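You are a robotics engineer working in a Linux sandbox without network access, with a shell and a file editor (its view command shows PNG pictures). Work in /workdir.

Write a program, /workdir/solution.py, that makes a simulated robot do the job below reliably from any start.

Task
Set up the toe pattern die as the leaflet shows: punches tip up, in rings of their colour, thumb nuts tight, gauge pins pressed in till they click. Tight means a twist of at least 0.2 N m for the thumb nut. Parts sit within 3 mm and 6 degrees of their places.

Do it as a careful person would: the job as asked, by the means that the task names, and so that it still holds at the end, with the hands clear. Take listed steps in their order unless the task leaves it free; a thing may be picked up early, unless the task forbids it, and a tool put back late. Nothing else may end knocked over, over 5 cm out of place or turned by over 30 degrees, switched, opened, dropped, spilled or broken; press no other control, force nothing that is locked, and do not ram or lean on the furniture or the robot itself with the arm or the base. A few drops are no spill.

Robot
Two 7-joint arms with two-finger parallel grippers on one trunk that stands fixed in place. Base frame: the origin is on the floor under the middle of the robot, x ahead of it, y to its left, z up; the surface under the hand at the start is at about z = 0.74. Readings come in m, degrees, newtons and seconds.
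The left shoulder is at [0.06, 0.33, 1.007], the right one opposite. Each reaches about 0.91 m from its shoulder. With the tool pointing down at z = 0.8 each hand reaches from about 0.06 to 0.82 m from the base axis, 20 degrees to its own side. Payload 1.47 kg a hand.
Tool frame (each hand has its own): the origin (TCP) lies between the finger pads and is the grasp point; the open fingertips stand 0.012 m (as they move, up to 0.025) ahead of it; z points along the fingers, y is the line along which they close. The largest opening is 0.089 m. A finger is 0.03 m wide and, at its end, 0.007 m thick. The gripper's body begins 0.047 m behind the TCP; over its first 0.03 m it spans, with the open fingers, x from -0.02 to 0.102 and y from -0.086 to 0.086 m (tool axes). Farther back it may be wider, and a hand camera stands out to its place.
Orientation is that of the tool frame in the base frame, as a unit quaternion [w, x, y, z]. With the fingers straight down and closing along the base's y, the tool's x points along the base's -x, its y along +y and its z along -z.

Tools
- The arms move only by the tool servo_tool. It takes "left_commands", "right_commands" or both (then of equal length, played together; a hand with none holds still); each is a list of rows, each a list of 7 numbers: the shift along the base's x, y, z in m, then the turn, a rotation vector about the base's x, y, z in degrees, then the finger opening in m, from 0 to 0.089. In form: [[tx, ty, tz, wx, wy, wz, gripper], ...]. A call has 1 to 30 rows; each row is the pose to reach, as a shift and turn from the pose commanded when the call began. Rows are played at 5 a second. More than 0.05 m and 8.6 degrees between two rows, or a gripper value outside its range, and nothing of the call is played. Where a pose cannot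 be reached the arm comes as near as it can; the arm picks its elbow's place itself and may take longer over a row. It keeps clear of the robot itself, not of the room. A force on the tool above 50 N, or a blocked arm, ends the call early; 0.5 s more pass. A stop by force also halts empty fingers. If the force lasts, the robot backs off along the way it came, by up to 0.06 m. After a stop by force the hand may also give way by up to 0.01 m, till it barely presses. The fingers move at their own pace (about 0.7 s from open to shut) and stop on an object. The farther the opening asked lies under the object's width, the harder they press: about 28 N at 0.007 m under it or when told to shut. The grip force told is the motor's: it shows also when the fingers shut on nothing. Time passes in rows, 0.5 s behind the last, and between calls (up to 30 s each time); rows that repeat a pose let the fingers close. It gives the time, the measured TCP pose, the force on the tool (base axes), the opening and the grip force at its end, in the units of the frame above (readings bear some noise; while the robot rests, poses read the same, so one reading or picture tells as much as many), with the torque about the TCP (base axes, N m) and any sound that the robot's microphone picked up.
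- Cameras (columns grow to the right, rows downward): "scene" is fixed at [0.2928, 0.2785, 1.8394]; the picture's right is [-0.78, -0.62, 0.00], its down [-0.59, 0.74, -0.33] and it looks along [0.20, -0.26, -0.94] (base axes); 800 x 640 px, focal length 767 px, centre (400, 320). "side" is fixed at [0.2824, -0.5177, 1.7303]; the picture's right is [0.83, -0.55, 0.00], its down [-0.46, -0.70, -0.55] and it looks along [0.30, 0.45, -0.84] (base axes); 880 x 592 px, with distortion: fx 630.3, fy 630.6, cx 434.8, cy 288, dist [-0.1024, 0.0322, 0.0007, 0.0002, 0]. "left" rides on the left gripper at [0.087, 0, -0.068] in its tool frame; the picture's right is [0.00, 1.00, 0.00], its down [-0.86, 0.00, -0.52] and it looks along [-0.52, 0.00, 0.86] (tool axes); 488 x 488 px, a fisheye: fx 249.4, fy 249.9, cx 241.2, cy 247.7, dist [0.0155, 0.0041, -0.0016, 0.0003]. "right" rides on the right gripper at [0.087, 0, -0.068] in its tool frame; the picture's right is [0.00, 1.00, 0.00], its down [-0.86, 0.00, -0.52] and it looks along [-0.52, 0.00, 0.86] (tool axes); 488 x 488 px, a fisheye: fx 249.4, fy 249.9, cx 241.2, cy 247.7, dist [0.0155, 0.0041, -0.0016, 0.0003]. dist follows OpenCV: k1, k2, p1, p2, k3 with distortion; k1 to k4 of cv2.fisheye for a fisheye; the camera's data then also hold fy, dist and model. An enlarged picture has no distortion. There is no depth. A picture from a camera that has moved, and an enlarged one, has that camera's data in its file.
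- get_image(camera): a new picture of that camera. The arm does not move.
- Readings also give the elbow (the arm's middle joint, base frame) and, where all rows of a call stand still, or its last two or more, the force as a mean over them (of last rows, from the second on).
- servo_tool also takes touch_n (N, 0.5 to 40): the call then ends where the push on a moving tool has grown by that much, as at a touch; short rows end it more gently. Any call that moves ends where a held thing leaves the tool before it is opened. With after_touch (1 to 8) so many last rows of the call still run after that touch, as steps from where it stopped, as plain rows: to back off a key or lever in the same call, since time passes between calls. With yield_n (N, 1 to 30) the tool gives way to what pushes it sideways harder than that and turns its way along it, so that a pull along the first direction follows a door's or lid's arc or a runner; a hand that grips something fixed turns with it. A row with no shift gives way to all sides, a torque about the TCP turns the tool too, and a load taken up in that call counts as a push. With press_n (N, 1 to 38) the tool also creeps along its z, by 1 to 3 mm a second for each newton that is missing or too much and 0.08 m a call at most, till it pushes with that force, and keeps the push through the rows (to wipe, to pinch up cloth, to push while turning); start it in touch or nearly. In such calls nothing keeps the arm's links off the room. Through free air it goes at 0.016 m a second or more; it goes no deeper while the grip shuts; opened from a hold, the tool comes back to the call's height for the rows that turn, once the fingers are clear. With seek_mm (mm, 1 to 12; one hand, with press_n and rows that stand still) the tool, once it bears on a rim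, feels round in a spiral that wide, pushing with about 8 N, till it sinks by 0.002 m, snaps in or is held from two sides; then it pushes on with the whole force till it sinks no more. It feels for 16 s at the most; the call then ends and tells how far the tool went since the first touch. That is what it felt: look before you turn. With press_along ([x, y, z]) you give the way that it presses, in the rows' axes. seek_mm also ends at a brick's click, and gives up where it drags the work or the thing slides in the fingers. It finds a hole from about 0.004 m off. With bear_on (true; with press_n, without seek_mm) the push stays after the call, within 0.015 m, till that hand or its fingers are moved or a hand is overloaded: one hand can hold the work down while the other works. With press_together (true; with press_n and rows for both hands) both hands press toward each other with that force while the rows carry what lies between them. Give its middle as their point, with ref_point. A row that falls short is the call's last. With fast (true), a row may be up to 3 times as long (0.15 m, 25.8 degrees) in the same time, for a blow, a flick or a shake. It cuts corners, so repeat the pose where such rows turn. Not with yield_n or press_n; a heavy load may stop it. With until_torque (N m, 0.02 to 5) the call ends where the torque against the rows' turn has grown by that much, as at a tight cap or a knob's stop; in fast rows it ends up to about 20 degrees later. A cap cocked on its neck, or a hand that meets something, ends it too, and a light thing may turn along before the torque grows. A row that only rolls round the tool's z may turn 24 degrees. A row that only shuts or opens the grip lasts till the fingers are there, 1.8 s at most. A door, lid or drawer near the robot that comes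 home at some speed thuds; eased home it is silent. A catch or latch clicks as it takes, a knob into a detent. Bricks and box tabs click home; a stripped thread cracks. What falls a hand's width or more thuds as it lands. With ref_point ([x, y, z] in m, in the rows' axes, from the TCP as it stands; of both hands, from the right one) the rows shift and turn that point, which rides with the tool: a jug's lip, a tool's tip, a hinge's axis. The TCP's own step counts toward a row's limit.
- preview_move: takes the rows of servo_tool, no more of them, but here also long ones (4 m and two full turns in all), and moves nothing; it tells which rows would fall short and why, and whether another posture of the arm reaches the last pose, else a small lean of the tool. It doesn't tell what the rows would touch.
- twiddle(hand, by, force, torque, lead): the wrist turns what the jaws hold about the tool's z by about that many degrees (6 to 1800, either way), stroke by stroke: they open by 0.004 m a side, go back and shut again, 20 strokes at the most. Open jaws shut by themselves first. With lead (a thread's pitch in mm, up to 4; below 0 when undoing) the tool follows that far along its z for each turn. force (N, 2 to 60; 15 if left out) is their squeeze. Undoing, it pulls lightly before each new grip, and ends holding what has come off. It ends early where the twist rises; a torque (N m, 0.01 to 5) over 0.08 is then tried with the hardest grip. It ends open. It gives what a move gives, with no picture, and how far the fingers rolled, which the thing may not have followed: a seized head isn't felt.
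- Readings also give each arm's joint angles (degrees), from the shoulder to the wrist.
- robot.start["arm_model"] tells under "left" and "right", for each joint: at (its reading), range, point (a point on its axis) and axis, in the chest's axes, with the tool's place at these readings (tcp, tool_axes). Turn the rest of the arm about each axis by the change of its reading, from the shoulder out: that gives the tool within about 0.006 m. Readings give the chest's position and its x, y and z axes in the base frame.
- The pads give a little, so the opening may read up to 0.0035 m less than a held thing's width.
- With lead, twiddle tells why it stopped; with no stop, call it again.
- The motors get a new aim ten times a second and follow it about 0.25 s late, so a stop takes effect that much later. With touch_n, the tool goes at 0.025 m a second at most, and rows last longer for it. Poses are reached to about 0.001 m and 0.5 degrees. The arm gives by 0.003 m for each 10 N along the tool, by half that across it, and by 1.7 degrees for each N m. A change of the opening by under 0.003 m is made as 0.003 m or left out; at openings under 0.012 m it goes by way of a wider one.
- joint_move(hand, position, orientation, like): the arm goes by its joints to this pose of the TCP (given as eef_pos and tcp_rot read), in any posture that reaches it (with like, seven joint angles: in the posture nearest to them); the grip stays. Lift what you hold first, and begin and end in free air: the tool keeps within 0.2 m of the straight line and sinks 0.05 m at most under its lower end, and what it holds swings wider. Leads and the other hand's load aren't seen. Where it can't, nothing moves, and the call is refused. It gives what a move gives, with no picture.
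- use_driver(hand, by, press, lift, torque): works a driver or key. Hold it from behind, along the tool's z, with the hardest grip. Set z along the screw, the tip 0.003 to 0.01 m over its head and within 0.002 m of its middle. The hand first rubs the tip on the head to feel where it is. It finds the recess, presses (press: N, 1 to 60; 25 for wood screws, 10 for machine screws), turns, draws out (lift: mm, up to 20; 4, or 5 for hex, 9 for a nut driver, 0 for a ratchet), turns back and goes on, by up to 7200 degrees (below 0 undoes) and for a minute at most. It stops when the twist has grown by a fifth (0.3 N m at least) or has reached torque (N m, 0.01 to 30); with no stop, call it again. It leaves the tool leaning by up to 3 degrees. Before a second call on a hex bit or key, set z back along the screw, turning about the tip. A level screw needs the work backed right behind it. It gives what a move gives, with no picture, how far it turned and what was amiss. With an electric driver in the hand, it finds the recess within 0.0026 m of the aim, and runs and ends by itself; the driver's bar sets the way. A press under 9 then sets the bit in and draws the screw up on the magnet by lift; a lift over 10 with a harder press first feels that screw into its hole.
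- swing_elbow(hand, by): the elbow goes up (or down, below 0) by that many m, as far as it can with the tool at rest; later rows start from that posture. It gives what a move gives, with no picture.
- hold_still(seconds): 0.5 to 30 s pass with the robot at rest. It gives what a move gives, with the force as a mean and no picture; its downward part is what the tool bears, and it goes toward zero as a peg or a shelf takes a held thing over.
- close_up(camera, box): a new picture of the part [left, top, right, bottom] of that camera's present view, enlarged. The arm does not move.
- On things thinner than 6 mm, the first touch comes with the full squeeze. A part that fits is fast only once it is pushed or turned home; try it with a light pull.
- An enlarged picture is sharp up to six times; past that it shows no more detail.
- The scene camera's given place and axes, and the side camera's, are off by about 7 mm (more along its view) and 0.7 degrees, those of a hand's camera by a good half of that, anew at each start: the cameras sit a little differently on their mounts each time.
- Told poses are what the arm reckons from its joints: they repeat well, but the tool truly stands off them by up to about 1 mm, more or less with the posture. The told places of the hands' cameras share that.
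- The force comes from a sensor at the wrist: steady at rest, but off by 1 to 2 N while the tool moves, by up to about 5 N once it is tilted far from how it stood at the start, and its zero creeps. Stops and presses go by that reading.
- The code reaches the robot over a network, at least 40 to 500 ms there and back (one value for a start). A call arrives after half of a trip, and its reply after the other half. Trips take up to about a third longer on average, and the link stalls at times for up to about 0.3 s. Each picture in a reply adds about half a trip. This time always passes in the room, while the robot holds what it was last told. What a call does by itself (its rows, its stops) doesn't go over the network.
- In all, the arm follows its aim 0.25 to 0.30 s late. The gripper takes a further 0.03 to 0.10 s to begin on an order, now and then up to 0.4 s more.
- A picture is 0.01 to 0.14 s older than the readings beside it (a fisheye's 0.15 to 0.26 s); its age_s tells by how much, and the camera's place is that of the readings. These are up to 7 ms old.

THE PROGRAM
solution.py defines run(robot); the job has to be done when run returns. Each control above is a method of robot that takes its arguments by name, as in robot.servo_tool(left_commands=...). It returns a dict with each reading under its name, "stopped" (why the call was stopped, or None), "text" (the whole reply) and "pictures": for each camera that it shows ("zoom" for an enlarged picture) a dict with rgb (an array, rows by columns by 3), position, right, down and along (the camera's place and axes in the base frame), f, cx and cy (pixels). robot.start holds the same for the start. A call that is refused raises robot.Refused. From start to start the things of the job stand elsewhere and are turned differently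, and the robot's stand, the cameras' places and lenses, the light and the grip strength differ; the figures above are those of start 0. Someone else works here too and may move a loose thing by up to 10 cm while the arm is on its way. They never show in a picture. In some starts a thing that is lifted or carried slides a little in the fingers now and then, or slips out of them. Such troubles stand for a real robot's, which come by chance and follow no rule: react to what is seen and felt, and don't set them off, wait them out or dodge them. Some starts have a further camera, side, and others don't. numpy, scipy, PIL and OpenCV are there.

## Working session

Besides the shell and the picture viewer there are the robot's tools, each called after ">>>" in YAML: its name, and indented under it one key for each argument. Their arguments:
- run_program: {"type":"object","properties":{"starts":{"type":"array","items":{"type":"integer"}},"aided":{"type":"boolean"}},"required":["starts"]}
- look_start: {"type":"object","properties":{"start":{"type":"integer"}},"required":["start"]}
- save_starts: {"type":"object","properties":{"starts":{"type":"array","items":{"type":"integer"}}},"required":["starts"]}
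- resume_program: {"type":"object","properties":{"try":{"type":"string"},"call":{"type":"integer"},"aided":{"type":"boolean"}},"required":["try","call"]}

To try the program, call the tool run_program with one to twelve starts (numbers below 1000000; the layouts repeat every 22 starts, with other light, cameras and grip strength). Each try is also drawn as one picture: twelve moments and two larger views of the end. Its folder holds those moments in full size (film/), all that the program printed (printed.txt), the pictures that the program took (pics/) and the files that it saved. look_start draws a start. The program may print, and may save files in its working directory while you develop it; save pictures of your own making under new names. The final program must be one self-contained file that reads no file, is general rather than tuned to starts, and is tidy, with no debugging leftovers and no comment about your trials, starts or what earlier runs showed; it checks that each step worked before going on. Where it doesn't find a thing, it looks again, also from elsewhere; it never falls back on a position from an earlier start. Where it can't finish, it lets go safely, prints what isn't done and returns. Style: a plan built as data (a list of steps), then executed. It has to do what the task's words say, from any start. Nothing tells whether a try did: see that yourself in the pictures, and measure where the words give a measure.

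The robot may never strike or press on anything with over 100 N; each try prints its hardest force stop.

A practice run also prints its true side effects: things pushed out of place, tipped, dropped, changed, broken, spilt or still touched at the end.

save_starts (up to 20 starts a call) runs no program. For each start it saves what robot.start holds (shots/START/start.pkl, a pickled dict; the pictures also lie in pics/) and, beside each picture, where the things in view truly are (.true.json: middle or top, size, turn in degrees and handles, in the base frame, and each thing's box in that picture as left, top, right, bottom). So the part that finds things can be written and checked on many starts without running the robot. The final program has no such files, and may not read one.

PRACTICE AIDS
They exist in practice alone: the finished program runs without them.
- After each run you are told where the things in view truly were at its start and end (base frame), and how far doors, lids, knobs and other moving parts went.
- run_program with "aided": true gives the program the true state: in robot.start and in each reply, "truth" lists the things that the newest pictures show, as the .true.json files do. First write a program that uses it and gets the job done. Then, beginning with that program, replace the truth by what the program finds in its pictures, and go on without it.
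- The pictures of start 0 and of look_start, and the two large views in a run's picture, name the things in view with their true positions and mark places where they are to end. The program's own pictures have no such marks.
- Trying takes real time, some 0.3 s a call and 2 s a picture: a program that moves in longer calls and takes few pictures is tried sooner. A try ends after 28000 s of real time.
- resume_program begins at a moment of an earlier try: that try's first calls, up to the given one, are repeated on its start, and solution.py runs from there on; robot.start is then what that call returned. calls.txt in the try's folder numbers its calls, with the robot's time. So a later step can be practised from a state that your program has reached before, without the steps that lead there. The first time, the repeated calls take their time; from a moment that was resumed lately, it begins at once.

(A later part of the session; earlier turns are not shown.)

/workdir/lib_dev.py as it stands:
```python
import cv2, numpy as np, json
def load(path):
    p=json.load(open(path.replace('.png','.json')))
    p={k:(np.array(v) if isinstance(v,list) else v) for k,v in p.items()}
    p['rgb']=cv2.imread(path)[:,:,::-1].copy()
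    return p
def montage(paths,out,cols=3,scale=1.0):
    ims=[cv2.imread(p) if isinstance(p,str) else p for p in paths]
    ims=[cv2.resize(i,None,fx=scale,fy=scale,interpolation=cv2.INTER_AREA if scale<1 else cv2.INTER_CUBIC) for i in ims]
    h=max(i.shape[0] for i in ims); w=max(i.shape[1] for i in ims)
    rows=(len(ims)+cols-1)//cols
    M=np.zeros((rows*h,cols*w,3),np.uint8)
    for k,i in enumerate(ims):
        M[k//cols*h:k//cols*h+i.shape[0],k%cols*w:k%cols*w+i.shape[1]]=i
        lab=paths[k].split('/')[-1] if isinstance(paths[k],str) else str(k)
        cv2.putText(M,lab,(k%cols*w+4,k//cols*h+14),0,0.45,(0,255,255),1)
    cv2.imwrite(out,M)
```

View /workdir/tmp/a.png

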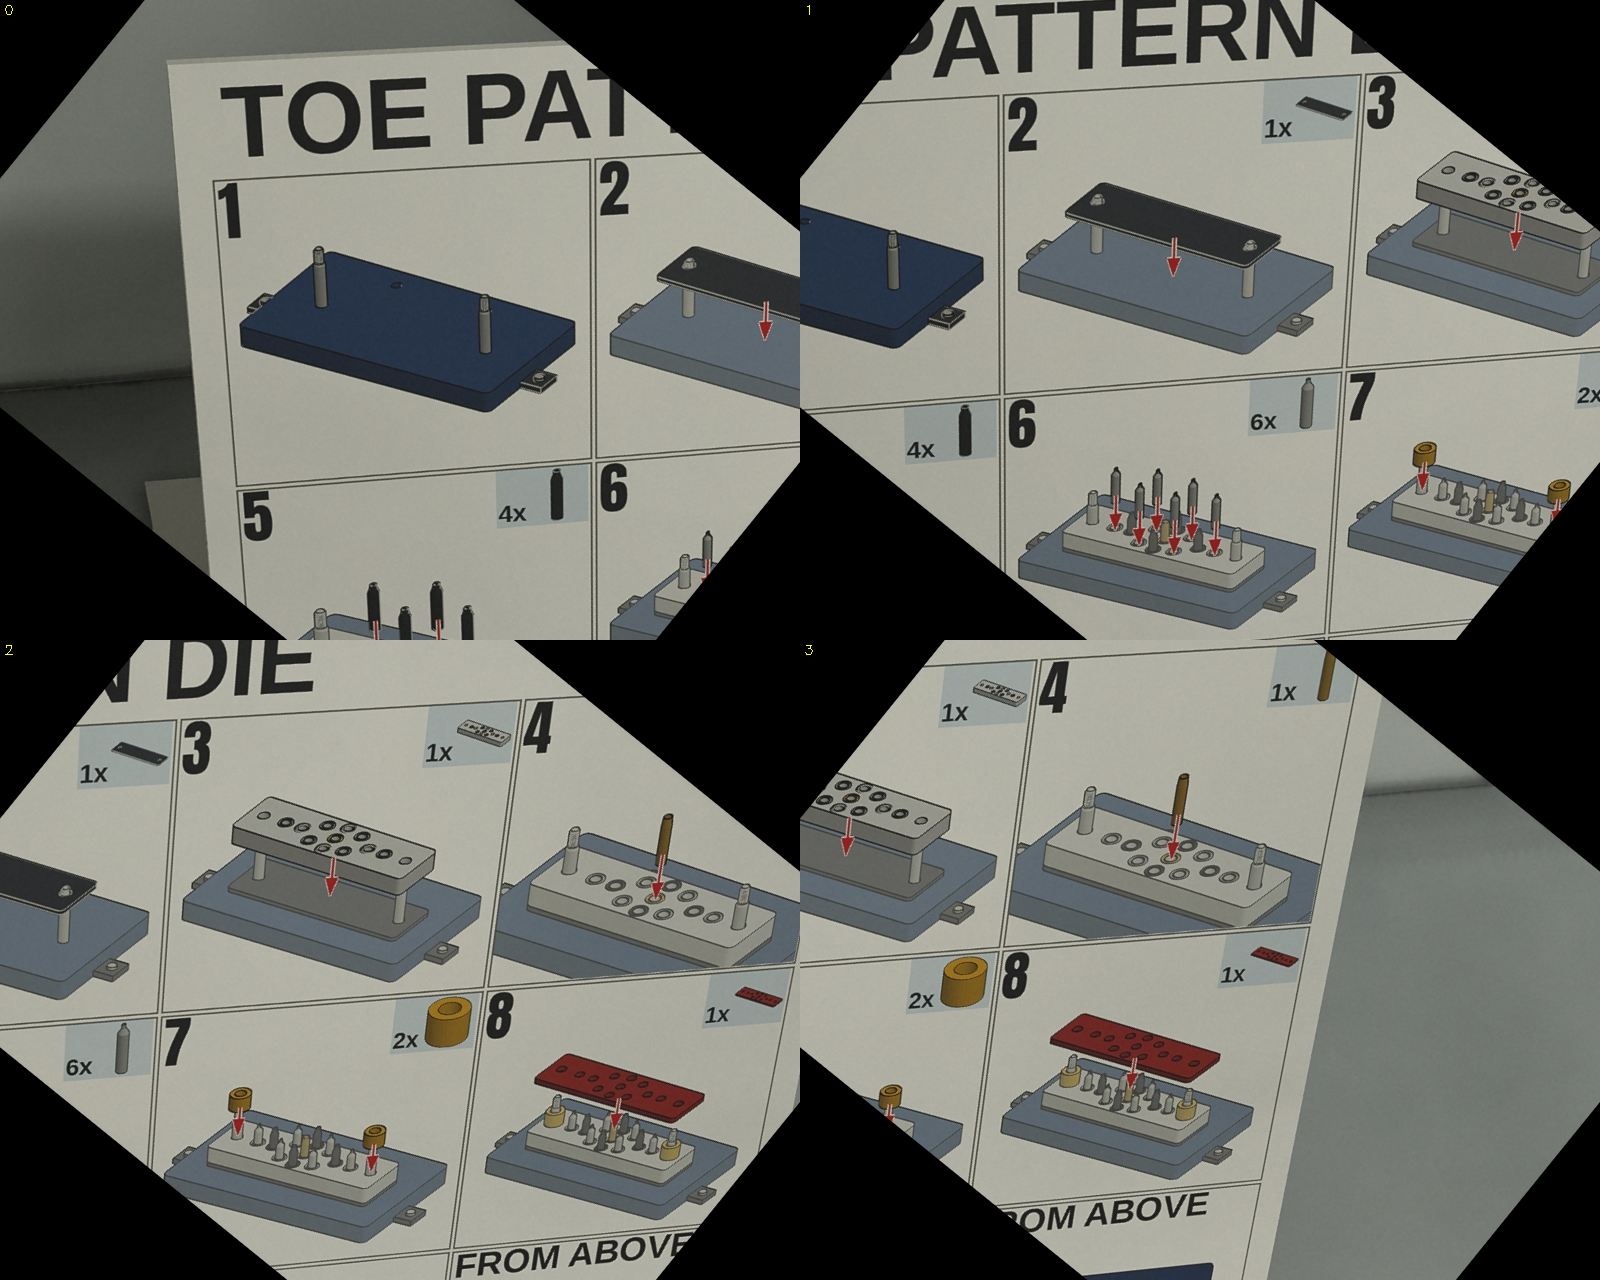

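View /workdir/tmp/b.png

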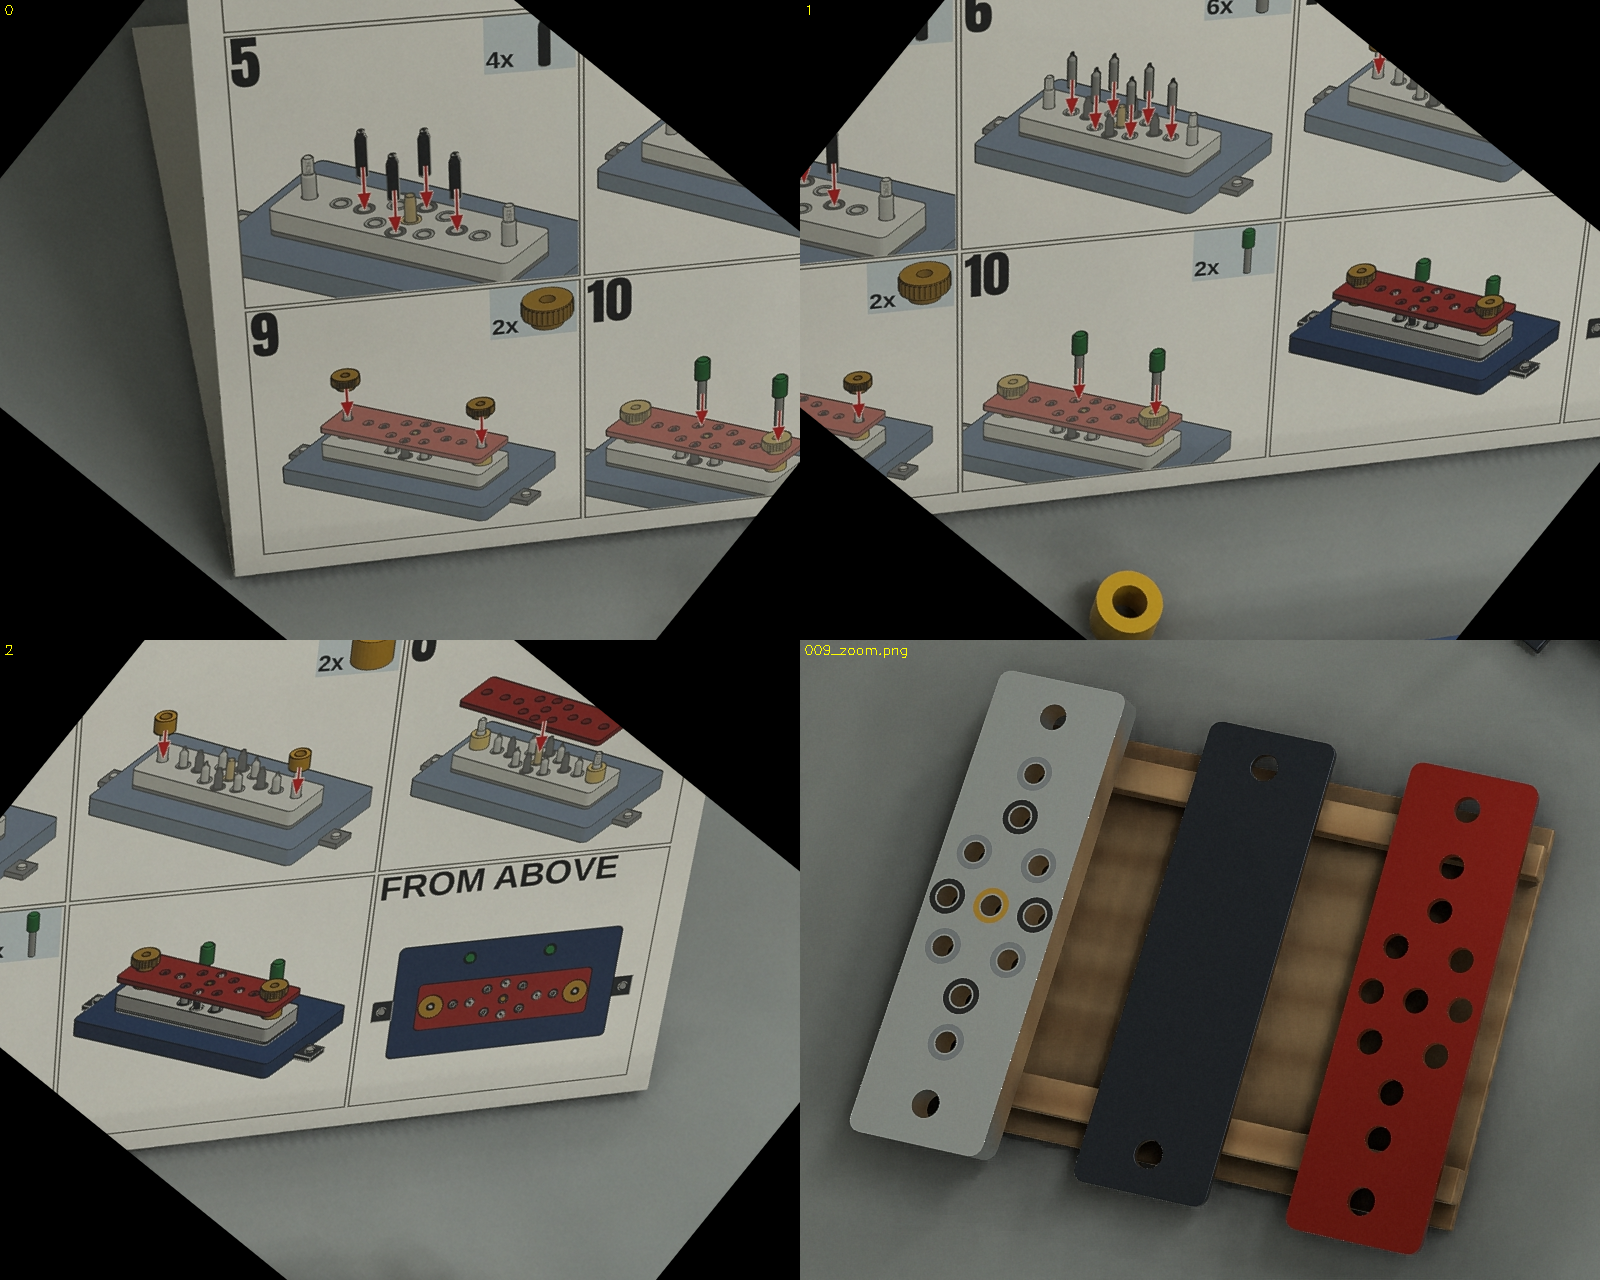

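View /workdir/tmp/c.png

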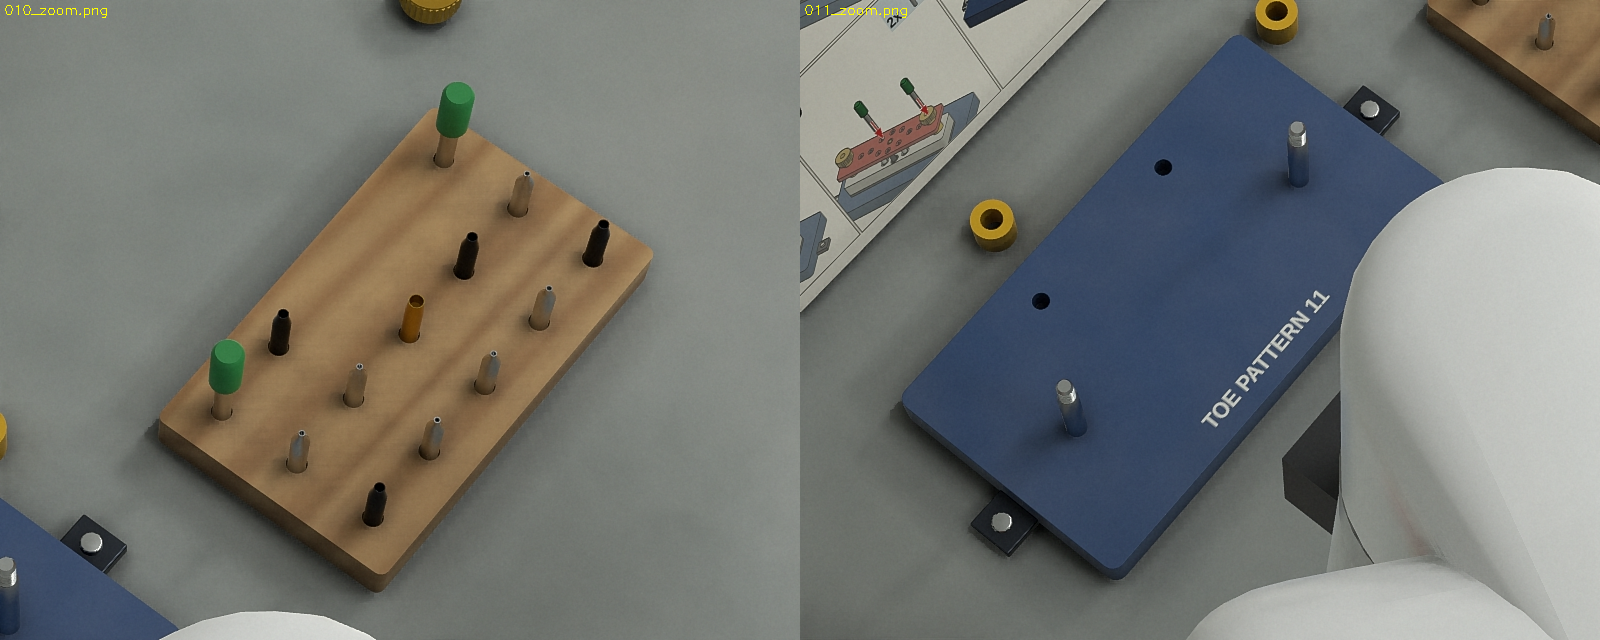

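View /workdir/runs/003_start0/film.png

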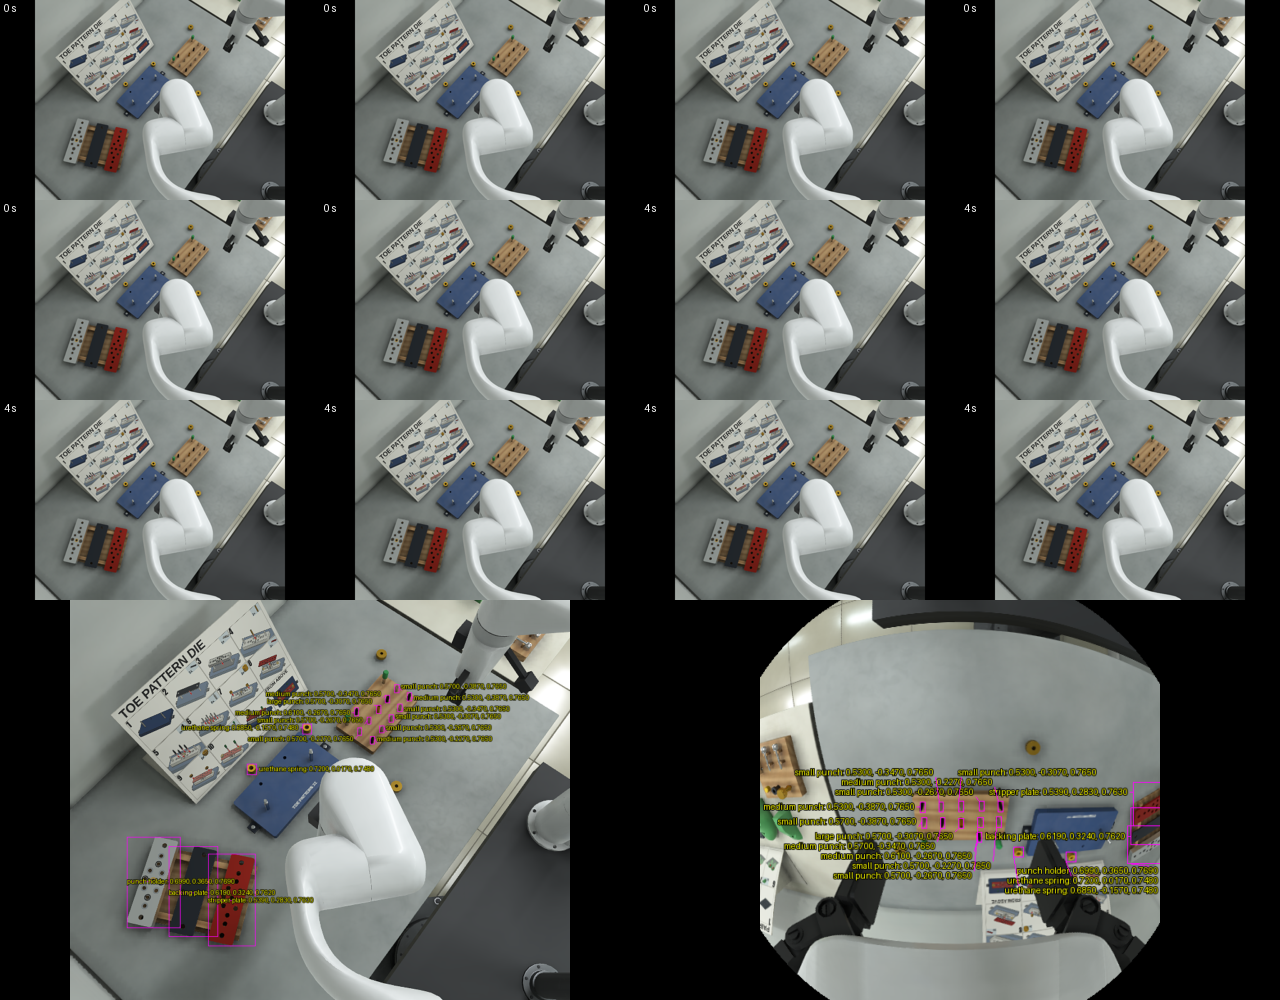

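```bash
cd /workdir; cat > solution.py <<'EOF'
import numpy as np, time
from scipy.spatial.transform import Rotation as Rot
def quat(R):
    q=Rot.from_matrix(R).as_quat(); return [q[3],q[0],q[1],q[2]]
def mat(q): return Rot.from_quat([q[1],q[2],q[3],q[0]]).as_matrix()
def down(yaw):
    return Rot.from_euler('z',yaw,degrees=True).as_matrix()@np.diag([-1.,1,-1])
S={}
def go(robot,h,p,R,g,**kw):
    p0=np.array(S[h+'_eef_pos']);R0=mat(S[h+'_tcp_rot'])
    d=np.array(p)-p0; w=np.degrees(Rot.from_matrix(R@R0.T).as_rotvec())
    n=int(max(1,np.ceil(np.linalg.norm(d)/0.04),np.ceil(np.linalg.norm(w)/8)))
    rows=[[*(d*(k+1)/n),*(w*(k+1)/n),g] for k in range(n)]
    t=time.time()
    r=robot.servo_tool(**{h+'_commands':[[float(v) for v in x] for x in rows]},**kw)
    S.update(r)
    print('go',np.round(p,4),'->',r[h+'_eef_pos'],r[h+'_tcp_rot'],r[h+'_finger_gap'],r[h+'_wrist_force'],r['stopped'],list(r.get('pictures',{})),'t',r['time'],round(time.time()-t,2))
    return r
def zoom(robot,h,box):
    t=time.time()
    r=robot.close_up(camera=h,box=box)
    p=r['pictures']['zoom']; print({k:(v if k!='rgb' else v.shape) for k,v in p.items()},round(time.time()-t,2))
def run(robot):
    S.update(robot.start)
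    print([m for m in dir(robot) if not m.startswith('_')])
    r=go(robot,'right',[0.55,-0.05,0.90],down(0),0.089)
    print(r['text'])
    go(robot,'right',[0.55,-0.05,0.90],down(0),0.089)
    go(robot,'right',[0.55,-0.05,0.90],down(0),0.089)
    r=robot.get_image(camera='right'); print(r['text'])
    zoom(robot,'right',[100,100,388,388])
    zoom(robot,'right',[0,0,488,488])
    zoom(robot,'right',[180,260,300,380])
    go(robot,'right',[0.55,-0.05,0.90],down(0),0.008)
    go(robot,'right',[0.55,-0.05,0.90],down(0),0.008)
    r=robot.get_image(camera='right')
    zoom(robot,'right',[160,230,320,390])
    r=robot.preview_move(right_commands=[[0.3,0,-0.1,0,0,0,0.05]]); print(r)
    go(robot,'right',[0.40,-0.05,0.80],down(0),0.0)
    go(robot,'right',[0.40,-0.05,0.80],down(0),0.0)
    r=go(robot,'right',[0.40,-0.05,0.74],down(0),0.0,touch_n=3); print(r['text'])
    r=robot.hold_still(seconds=0.5); print(r['text']); S.update(r)
    for g in (0.008,0.02,0.04,0.056,0.07,0.089):
        go(robot,'right',[0.40,-0.05,0.775],down(0),g)
        go(robot,'right',[0.40,-0.05,0.775],down(0),g)
        r=go(robot,'right',[0.40,-0.05,0.74],down(0),g,touch_n=3)
    go(robot,'right',[0.40,-0.05,0.85],down(0),0.02)
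EOF
```

```text
(no output)
```

>>> run_program:
  starts: [0]

```text
start 0: the program ran to its end; ended at 43 s after 35 calls; force stops 0; side effects: none; picture: runs/004_start0/film.png
truly, at the start (base frame, m): backing plate middle [0.619, 0.324, 0.762], turned -63.0 degrees; punch holder middle [0.699, 0.365, 0.769], turned -63.0 degrees; stripper plate middle [0.539, 0.283, 0.763], turned -63.0 degrees; large punch middle [0.57, -0.307, 0.765], turned -90.0 degrees; medium punch middle [0.53, -0.227, 0.765], turned -90.0 degrees; medium punch middle [0.57, -0.347, 0.765], turned -90.0 degrees; medium punch middle [0.61, -0.267, 0.765], turned -90.0 degrees; medium punch middle [0.53, -0.387, 0.765], turned -90.0 degrees; small punch middle [0.53, -0.267, 0.765], turned -90.0 degrees; small punch middle [0.53, -0.307, 0.765], turned -90.0 degrees; small punch middle [0.53, -0.347, 0.765], turned -90.0 degrees; small punch middle [0.57, -0.227, 0.765], turned -90.0 degrees; small punch middle [0.57, -0.267, 0.765], turned -90.0 degrees; small punch middle [0.57, -0.387, 0.765], turned -90.0 degrees; urethane spring middle [0.72, 0.017, 0.748], turned 61.0 degrees; urethane spring middle [0.685, -0.157, 0.748], turned 120.0 degrees
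truly, at the end (base frame, m): backing plate middle [0.619, 0.324, 0.762], turned -63.0 degrees; punch holder middle [0.699, 0.365, 0.769], turned -63.0 degrees; stripper plate middle [0.539, 0.283, 0.763], turned -63.0 degrees; large punch middle [0.57, -0.307, 0.765], turned -90.0 degrees; medium punch middle [0.53, -0.227, 0.765], turned -90.0 degrees; medium punch middle [0.57, -0.347, 0.765], turned -90.0 degrees; medium punch middle [0.61, -0.267, 0.765], turned -90.0 degrees; medium punch middle [0.53, -0.387, 0.765], turned -90.0 degrees; small punch middle [0.53, -0.267, 0.765], turned -90.0 degrees; small punch middle [0.53, -0.307, 0.765], turned -90.0 degrees; small punch middle [0.53, -0.347, 0.765], turned -90.0 degrees; small punch middle [0.57, -0.227, 0.765], turned -90.0 degrees; small punch middle [0.57, -0.267, 0.765], turned -90.0 degrees; small punch middle [0.57, -0.387, 0.765], turned -90.0 degrees; urethane spring middle [0.72, 0.017, 0.748], turned 61.0 degrees; urethane spring middle [0.685, -0.157, 0.748], turned 120.0 degrees
0.59
go [ 0.4  -0.05  0.74] -> [0.4007, -0.0496, 0.7655] [0.0, -0.002, 1.0, 0.0] 0.0199 [0.4, 0.1, 0.5] stopped in row 1 (right hand): the force on the tool changed by as much as was asked; the commanded pose now lies on the row's line, as far along as the tool got [] t 23.9 1.14
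go [ 0.4   -0.05   0.775] -> [0.3992, -0.0505, 0.7743] [0.0, 0.003, 1.0, 0.0] 0.0399 [0.1, 0.0, -0.4] None [] t 25.4 1.22
go [ 0.4   -0.05   0.775] -> [0.4004, -0.0496, 0.7752] [0.0, -0.002, 1.0, 0.0] 0.0399 [0.1, -0.2, -0.4] None [] t 26.4 0.75
go [ 0.4  -0.05  0.74] -> [0.4, -0.0496, 0.7642] [0.0, -0.003, 1.0, 0.0] 0.0399 [-0.4, -0.4, 1.0] stopped in row 1 (right hand): the force on the tool changed by as much as was asked; the commanded pose now lies on the row's line, as far along as the tool got [] t 28.1 0.99
go [ 0.4   -0.05   0.775] -> [0.3997, -0.0506, 0.7747] [0.0, 0.003, 1.0, 0.0] 0.0561 [0.0, -0.2, 0.0] None [] t 29.6 0.75
go [ 0.4   -0.05   0.775] -> [0.4007, -0.05, 0.7758] [0.0, 0.002, 1.0, 0.0] 0.0561 [0.1, -0.5, -0.4] None [] t 30.6 0.98
go [ 0.4  -0.05  0.74] -> [0.4012, -0.0496, 0.7622] [0.001, -0.002, 1.0, 0.0] 0.0561 [0.6, -0.2, 0.5] stopped in row 1 (right hand): the force on the tool changed by as much as was asked; the commanded pose now lies on the row's line, as far along as the tool got [] t 32.3 0.94
go [ 0.4   -0.05   0.775] -> [0.3989, -0.0501, 0.7743] [0.0, 0.002, 1.0, -0.001] 0.0699 [0.1, 0.1, -0.3] None [] t 33.8 1.04
go [ 0.4   -0.05   0.775] -> [0.4001, -0.0495, 0.7754] [0.0, -0.003, 1.0, -0.001] 0.0699 [0.1, -0.1, -0.1] None [] t 34.8 0.6
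go [ 0.4  -0.05  0.74] -> [0.3997, -0.0497, 0.7588] [0.001, -0.002, 1.0, 0.0] 0.0699 [0.4, -0.1, 0.9] stopped in row 1 (right hand): the force on the tool changed by as much as was asked; the commanded pose now lies on the row's line, as far along as the tool got [] t 36.7 1.52
go [ 0.4   -0.05   0.775] -> [0.3998, -0.0504, 0.7751] [0.001, 0.002, 1.0, 0.0] 0.0888 [0.3, -0.2, -0.1] None [] t 38.2 0.88
go [ 0.4   -0.05   0.775] -> [0.4007, -0.0496, 0.7751] [0.001, 0.002, 1.0, 0.0] 0.0888 [0.3, 0.0, -0.1] None [] t 39.2 0.49
go [ 0.4  -0.05  0.74] -> [0.4, -0.051, 0.7524] [0.001, -0.002, 1.0, 0.0] 0.0888 [0.2, -0.6, 0.6] stopped in row 1 (right hand): the force on the tool changed by as much as was asked; the commanded pose now lies on the row's line, as far along as the tool got [] t 41.2 1.43
go [ 0.4  -0.05  0.85] -> [0.3999, -0.0498, 0.8495] [0.0, 0.002, 1.0, 0.001] 0.0204 [-0.2, 0.1, -0.4] None [] t 42.6 1.12
```

```bash
cd /workdir; head -c 9000 runs/004_start0/printed.txt; python3 -c "
from lib_dev import *
import glob
f=sorted(glob.glob('runs/004_start0/pics/*.png'))[4:]
print(f)
montage(f,'tmp/a.png',3)
"
```

```text
['Refused', 'start']
go [ 0.55 -0.05  0.9 ] -> [0.5498, -0.0501, 0.8994] [-0.001, 0.001, 1.0, -0.002] 0.0888 [0.0, -0.2, 0.0] None [] t 2.5 1.68
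time: 2.5
left_eef_pos: [0.3737, 0.1188, 1.1084]
left_tcp_rot: [0.001, -0.001, 1.0, 0.0]
left_wrist_force: [0.0, 0.1, 0.3]
left_torque: [-0.02, 0.0, 0.0]
left_finger_gap: 0.0888
left_finger_force: 0.1
left_joint angles: [60.4, -20.5, -21.0, 112.6, -7.3, 86.6, -138.9]
left_elbow: [0.048, 0.3892, 1.299]
right_eef_pos: [0.5498, -0.0501, 0.8994]
right_tcp_rot: [-0.001, 0.001, 1.0, -0.002]
right_wrist_force: [0.0, -0.2, 0.0]
right_torque: [0.02, -0.02, -0.01]
right_finger_gap: 0.0888
right_finger_force: 0.1
right_joint angles: [70.0, 30.0, -48.4, 99.1, 24.7, 62.4, -166.2]
right_elbow: [0.1568, -0.177, 1.2432]
right joints allow a turn about the tool's z of: [360.0, -10.0]
chest position: [-0.0001, 0.0001, 1.007]
chest axes: [[1.0, 0.0001, 0.0], [-0.0001, 1.0, 0.0], [0.0, 0.0, 1.0]]
go [ 0.55 -0.05  0.9 ] -> [0.5506, -0.0495, 0.9009] [0.0, 0.001, 1.0, 0.0] 0.0888 [-0.2, -0.1, -0.1] None [] t 3.5 0.59
go [ 0.55 -0.05  0.9 ] -> [0.5495, -0.0503, 0.8993] [0.004, -0.003, 1.0, 0.003] 0.0888 [0.2, 0.3, -0.1] None [] t 4.5 0.69
taken
{'position': array([ 0.4631, -0.0505,  0.9672]), 'right': array([-0.0072,  1.    ,  0.0039]), 'down': array([0.8518, 0.0041, 0.5238]), 'along': array([ 0.5238,  0.0071, -0.8518]), 'f': 328.1, 'cx': 237.7, 'cy': 251.9, 'age_s': 0.206, 'rgb': (488, 488, 3)} 0.94
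{'position': array([ 0.4632, -0.0505,  0.9673]), 'right': array([-0.0072,  1.    ,  0.0039]), 'down': array([0.8518, 0.0041, 0.5238]), 'along': array([ 0.5238,  0.0071, -0.8518]), 'f': 113.8, 'cx': 243.8, 'cy': 243.8, 'age_s': 0.208, 'rgb': (488, 488, 3)} 0.92
{'position': array([ 0.4632, -0.0505,  0.9672]), 'right': array([-0.0072,  1.    ,  0.0038]), 'down': array([0.8518, 0.0041, 0.5238]), 'along': array([ 0.5238,  0.007 , -0.8518]), 'f': 894.0, 'cx': 248.8, 'cy': -44.0, 'age_s': 0.21, 'rgb': (488, 488, 3)} 0.79
go [ 0.55 -0.05  0.9 ] -> [0.5505, -0.0498, 0.9007] [-0.001, 0.002, 1.0, -0.002] 0.0071 [-0.1, -0.2, 0.0] None [] t 7.5 1.0
go [ 0.55 -0.05  0.9 ] -> [0.5496, -0.0509, 0.8999] [-0.003, -0.003, 1.0, 0.002] 0.0071 [0.0, 0.3, -0.2] None [] t 8.5 0.67
{'position': array([ 0.4645, -0.0506,  0.9689]), 'right': array([-0.0055,  1.    ,  0.0034]), 'down': array([0.8595, 0.003 , 0.5112]), 'along': array([ 0.5112,  0.0057, -0.8595]), 'f': 655.5, 'cx': 247.8, 'cy': 51.0, 'age_s': 0.186, 'rgb': (488, 488, 3)} 0.83
{'stopped': None, 'text': 'right hand would fall short: row 1 (row 1: the arm is stretched; short by 0.134 m and 0.0 degrees; no clear posture reaches the last pose from here)', 'right hand would fall short': 'row 1 (row 1: the arm is stretched; short by 0.134 m and 0.0 degrees; no clear posture reaches the last pose from here)', 'pictures': {}}
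go [ 0.4  -0.05  0.8 ] -> [0.3994, -0.0493, 0.7997] [-0.001, 0.003, 1.0, 0.0] 0.0 [0.3, 0.1, 0.1] None [] t 11.4 1.45
go [ 0.4  -0.05  0.8 ] -> [0.4009, -0.0496, 0.8002] [0.0, -0.002, 1.0, 0.0] 0.0 [0.0, -0.1, -0.1] None [] t 12.4 1.0
go [ 0.4  -0.05  0.74] -> [0.3999, -0.0507, 0.7644] [0.0, -0.002, 1.0, 0.0] 0.0 [-0.1, -0.2, 0.8] stopped in row 2 (right hand): the force on the tool changed by as much as was asked; the commanded pose now lies on the row's line, as far along as the tool got [] t 15.0 1.91
time: 15.0
left_eef_pos: [0.3737, 0.1188, 1.1085]
left_tcp_rot: [0.0, -0.001, 1.0, 0.0]
left_wrist_force: [-0.2, 0.1, 0.2]
left_torque: [-0.02, -0.02, 0.0]
left_finger_gap: 0.0888
left_finger_force: 0.1
left_joint angles: [60.4, -20.5, -21.0, 112.6, -7.3, 86.6, -138.9]
left_elbow: [0.048, 0.3888, 1.2988]
right_eef_pos: [0.3999, -0.0507, 0.7644]
right_tcp_rot: [0.0, -0.002, 1.0, 0.0]
right_wrist_force: [-0.1, -0.2, 0.8]
right_torque: [0.01, -0.01, 0.0]
right_finger_gap: 0.0
right_finger_force: 21.0
right_joint angles: [85.2, 22.9, -44.0, 133.8, 29.8, 32.9, -162.4]
right_elbow: [0.1091, -0.1851, 1.2621]
right joints allow a turn about the tool's z of: [360.0, -30.0]
chest position: [-0.0001, 0.0001, 1.007]
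chest axes: [[1.0, 0.0, 0.0], [0.0, 1.0, 0.0], [0.0, 0.0, 1.0]]
stopped in row 2 (right hand): the force on the tool changed by as much as was asked; the commanded pose now lies on the row's line, as far along as the tool got
time: 16.2
left_eef_pos: [0.3737, 0.1188, 1.1084]
left_tcp_rot: [0.0, -0.001, 1.0, 0.0]
left_wrist_force: [-0.2, -0.1, 0.3]
left_mean force: [-0.21, 0.01, 0.2]
left_torque: [0.0, -0.03, 0.01]
left_finger_gap: 0.0888
left_finger_force: 0.0
left_joint angles: [60.4, -20.5, -21.0, 112.6, -7.3, 86.6, -138.9]
left_elbow: [0.048, 0.3888, 1.2988]
right_eef_pos: [0.3999, -0.0508, 0.7644]
right_tcp_rot: [0.0, -0.002, 1.0, 0.0]
right_wrist_force: [-0.2, 0.0, 0.2]
right_mean force: [-0.1, 0.03, 0.27]
right_torque: [0.01, -0.02, 0.0]
right_finger_gap: 0.0
right_finger_force: 20.3
right_joint angles: [85.2, 22.9, -44.0, 133.8, 29.8, 32.9, -162.4]
right_elbow: [0.1091, -0.1851, 1.2621]
chest position: [-0.0001, 0.0001, 1.007]
chest axes: [[1.0, 0.0, 0.0], [0.0, 1.0, 0.0], [0.0, 0.0, 1.0]]
go [ 0.4   -0.05   0.775] -> [0.4001, -0.0491, 0.7748] [0.0, 0.003, 1.0, 0.0] 0.008 [0.1, 0.2, -0.1] None [] t 17.8 0.75
go [ 0.4   -0.05   0.775] -> [0.4001, -0.0506, 0.7749] [0.0, -0.003, 1.0, 0.0] 0.008 [0.0, -0.2, -0.1] None [] t 18.8 0.93
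go [ 0.4  -0.05  0.74] -> [0.4007, -0.0497, 0.7651] [0.0, -0.002, 1.0, 0.0] 0.008 [-0.2, 0.0, 0.3] stopped in row 1 (right hand): the force on the tool changed by as much as was asked; the commanded pose now lies on the row's line, as far along as the tool got [] t 20.3 1.06
go [ 0.4   -0.05   0.775] -> [0.3996, -0.0506, 0.7747] [0.0, 0.003, 1.0, 0.0] 0.0199 [-0.1, -0.1, -0.2] None [] t 21.3 0.73
go [ 0.4   -0.05   0.775] -> [0.3998, -0.0505, 0.7756] [0.0, -0.002, 1.0, 0.0] 0.0199 [0.1, 0.0, -0.2] None [] t 22.3 0.59
go [ 0.4  -0.05  0.74] -> [0.4007, -0.0496, 0.7655] [0.0, -0.002, 1.0, 0.0] 0.0199 [0.4, 0.1, 0.5] stopped in row 1 (right hand): the force on the tool changed by as much as was asked; the commanded pose now lies on the row's line, as far along as the tool got [] t 23.9 1.14
go [ 0.4   -0.05   0.775] -> [0.3992, -0.0505, 0.7743] [0.0, 0.003, 1.0, 0.0] 0.0399 [0.1, 0.0, -0.4] None [] t 25.4 1.22
go [ 0.4   -0.05   0.775] -> [0.4004, -0.0496, 0.7752] [0.0, -0.002, 1.0, 0.0] 0.0399 [0.1, -0.2, -0.4] None [] t 26.4 0.75
go [ 0.4  -0.05  0.74] -> [0.4, -0.0496, 0.7642] [0.0, -0.003, 1.0, 0.0] 0.0399 [-0.4, -0.4, 1.0] stopped in row 1 (right hand): the force on the tool changed by as much as was asked; the commanded pose now lies on the row's line, as far along as the tool got [] t 28.1 0.99
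go [ 0.4   -0.05   0.775] -> [0.3997, -0.0506, 0.7747] [0.0, 0.003, 1.0, 0.0] 0.0561 [0.0, -0.2, 0.0] None [] t 29.6 0.75
go [ 0.4   -0.05   0.775] -> [0.4007, -0.05, 0.7758] [0.0, 0.002, 1.0, 0.0] 0.0561 [0.1, -0.5, -0.4] None [] t 30.6 0.98
go [ 0.4  -0.05  0.74] -> [0.4012, -0.0496, 0.7622] [0.001, -0.002, 1.0, 0.0] 0.0561 [0.6, -0.2, 0.5] stopped in row 1 (right hand): the force on the tool changed by as much as was asked; the commanded pose now lies on the row's line, as far along as the tool got [] t 32.3 0.94
go [ 0.4   -0.05   0.775] -> [0.3989, -0.0501, 0.7743] [0.0, 0.002, 1.0, -0.001] 0.0699 [0.1, 0.1, -0.3] None [] t 33.8 1.04
go [ 0.4   -0.05   0.775] -> [0.4001, -0.0495, 0.7754] [0.0, -0.003, 1.0, -0.001] 0.0699 [0.1, -0.1, -0.1] None [] t 34.8 0.6
go [ 0.4  -0.05  0.74] -> [0.3997, -0.0497, 0.7588] [0.001, -0.002, 1.0, 0.0] 0.0699 [0.4, -0.1, 0.9] stopped in row 1 (right hand): the force on the tool changed by as much as was asked; the commanded pose now lies on the row's line, as far along as the tool got [] t 36.7 1.52
go [ 0.4   -0.05   0.775] -> [0.3998, -0.0504, 0.7751] [0.001, 0.002, 1.0, 0.0] 0.0888 [0.3, -0.2, -0.1] None [] t 38.2 0.88
go [ 0.4   -0.05   0.775] -> [0.4007, -0.0496, 0.7751] [0.001, 0.002, 1.0, 0.0] 0.0888 [0.3, 0.0, -0.1] None [] t 39.2 0.49
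go [ 0.4  -0.05  0.74] -> [0.4, -0.051, 0.7524] [0.001, -0.002, 1.0, 0.0] 0.0888 [0.2, -0.6, 0.6] stopped in row 1 (right hand): the force on the tool changed by as much as was asked; the commanded pose now lies on the row's line, as far along as the tool got [] t 41.2 1.43
go [ 0.4  -0.05  0.85] -> [0.3999, -0.0498, 0.8495] [0.0, 0.002, 1.0, 0.001] 0.0204 [-0.2, 0.1, -0.4] None [] t 42.6 1.12
['runs/004_start0/pics/004_right.png', 'runs/004_start0/pics/005_zoom.png', 'runs/004_start0/pics/007_zoom.png', 'runs/004_start0/pics/008_zoom.png', 'runs/004_start0/pics/011_right.png', 'runs/004_start0/pics/012_zoom.png']
```

View /workdir/tmp/a.png

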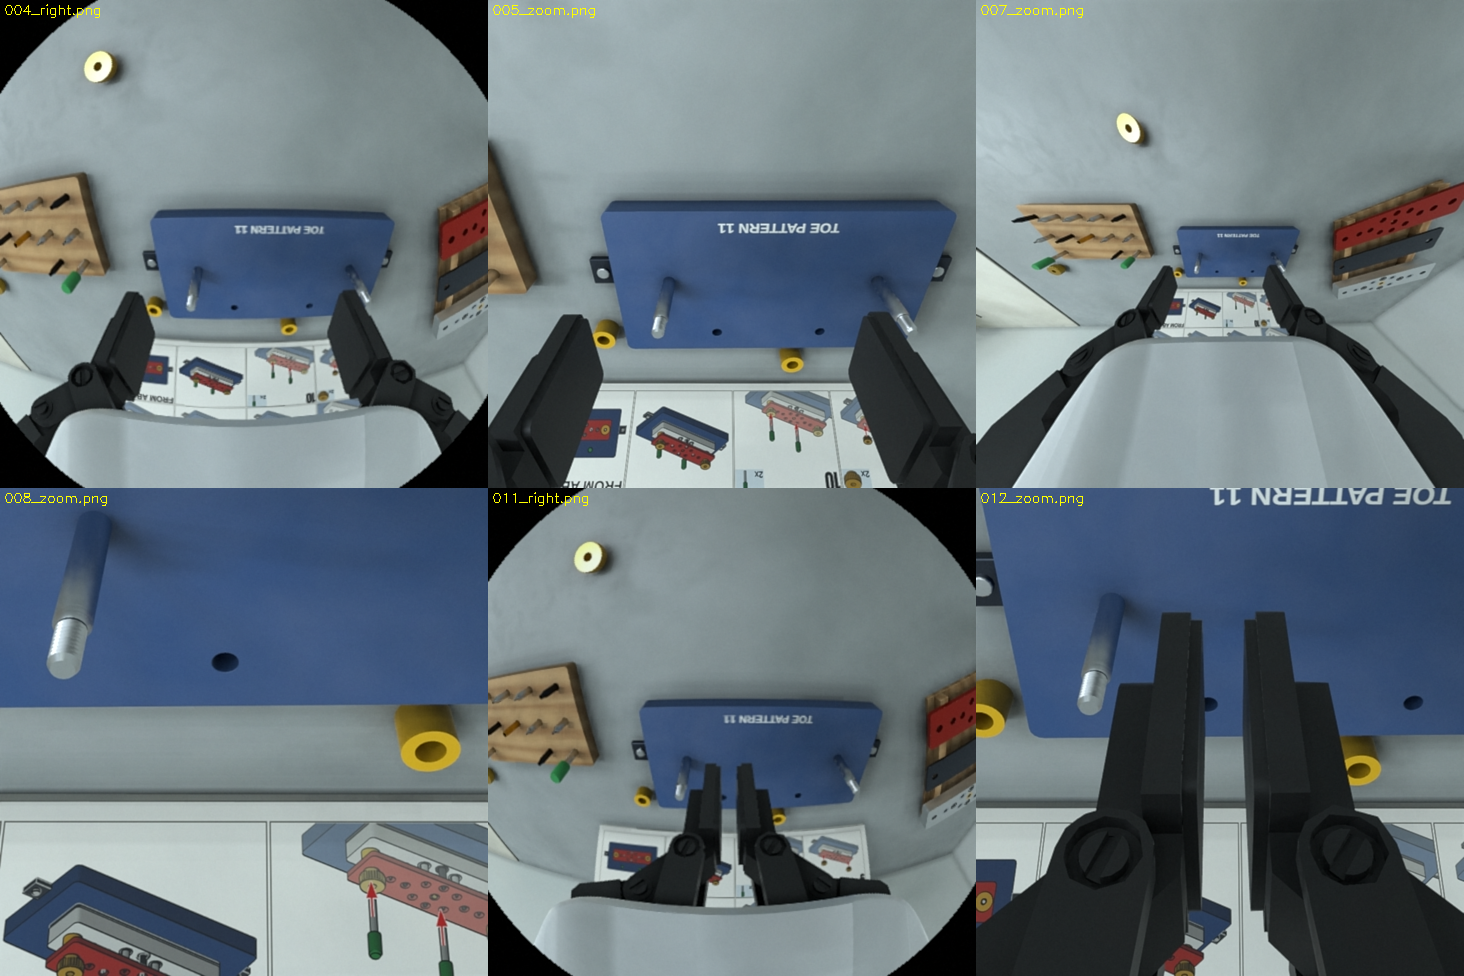

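```bash
cd /workdir; cat > solution.py <<'EOF'
import numpy as np, time
from scipy.spatial.transform import Rotation as Rot
def mat(q): return Rot.from_quat([q[1],q[2],q[3],q[0]]).as_matrix()
def run(robot):
    h='right'
    cmd=np.array(robot.start[h+'_eef_pos'])
    D=np.diag([-1.,1,-1])
    def mv(d,n=1,hold=0,**kw):
        nonlocal cmd
        d=np.array(d,float)
        rows=[[*map(float,d*(k+1)/n),0,0,0,0.02] for k in range(n)]; rows+= [rows[-1]]*hold
        r=robot.servo_tool(right_commands=rows,**kw)
        cmd=cmd+d
        show(r,f'{np.round(d*1e3,1)} n{n} h{hold}')
    def show(r,l):
        print(l,'err',np.round((np.array(r[h+'_eef_pos'])-cmd)*1e3,1),np.round(np.degrees(Rot.from_matrix(mat(r[h+'_tcp_rot'])@D.T).as_rotvec()),2),r[h+'_joint angles'],r['time'])
    mv(np.array([0.58,-0.05,0.88])-cmd,10)
    for k in range(3): show(robot.hold_still(seconds=1),'still')
    for k in range(3): mv([0,0,0])
    for k in range(10): mv([0.0002,0,0])
    for k in range(10): mv([-0.0002,0,0])
    for k in range(8): mv([0,0.0003,0])
    for k in range(4):
        mv([0,0,0.02],2); mv([0,0,-0.02],2)
    for k in range(3):
        mv([0,0,0.02],8); mv([0,0,-0.02],8)
    for k in range(2):
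        mv([0,0,0.02],2,5); mv([0,0,-0.02],2,5)
    for k in range(8): mv([0,0,-0.002])
    mv([0,0,0.02],2)
    mv([0,0,-0.02],1,touch_n=3)
EOF
```

```text
(no output)
```

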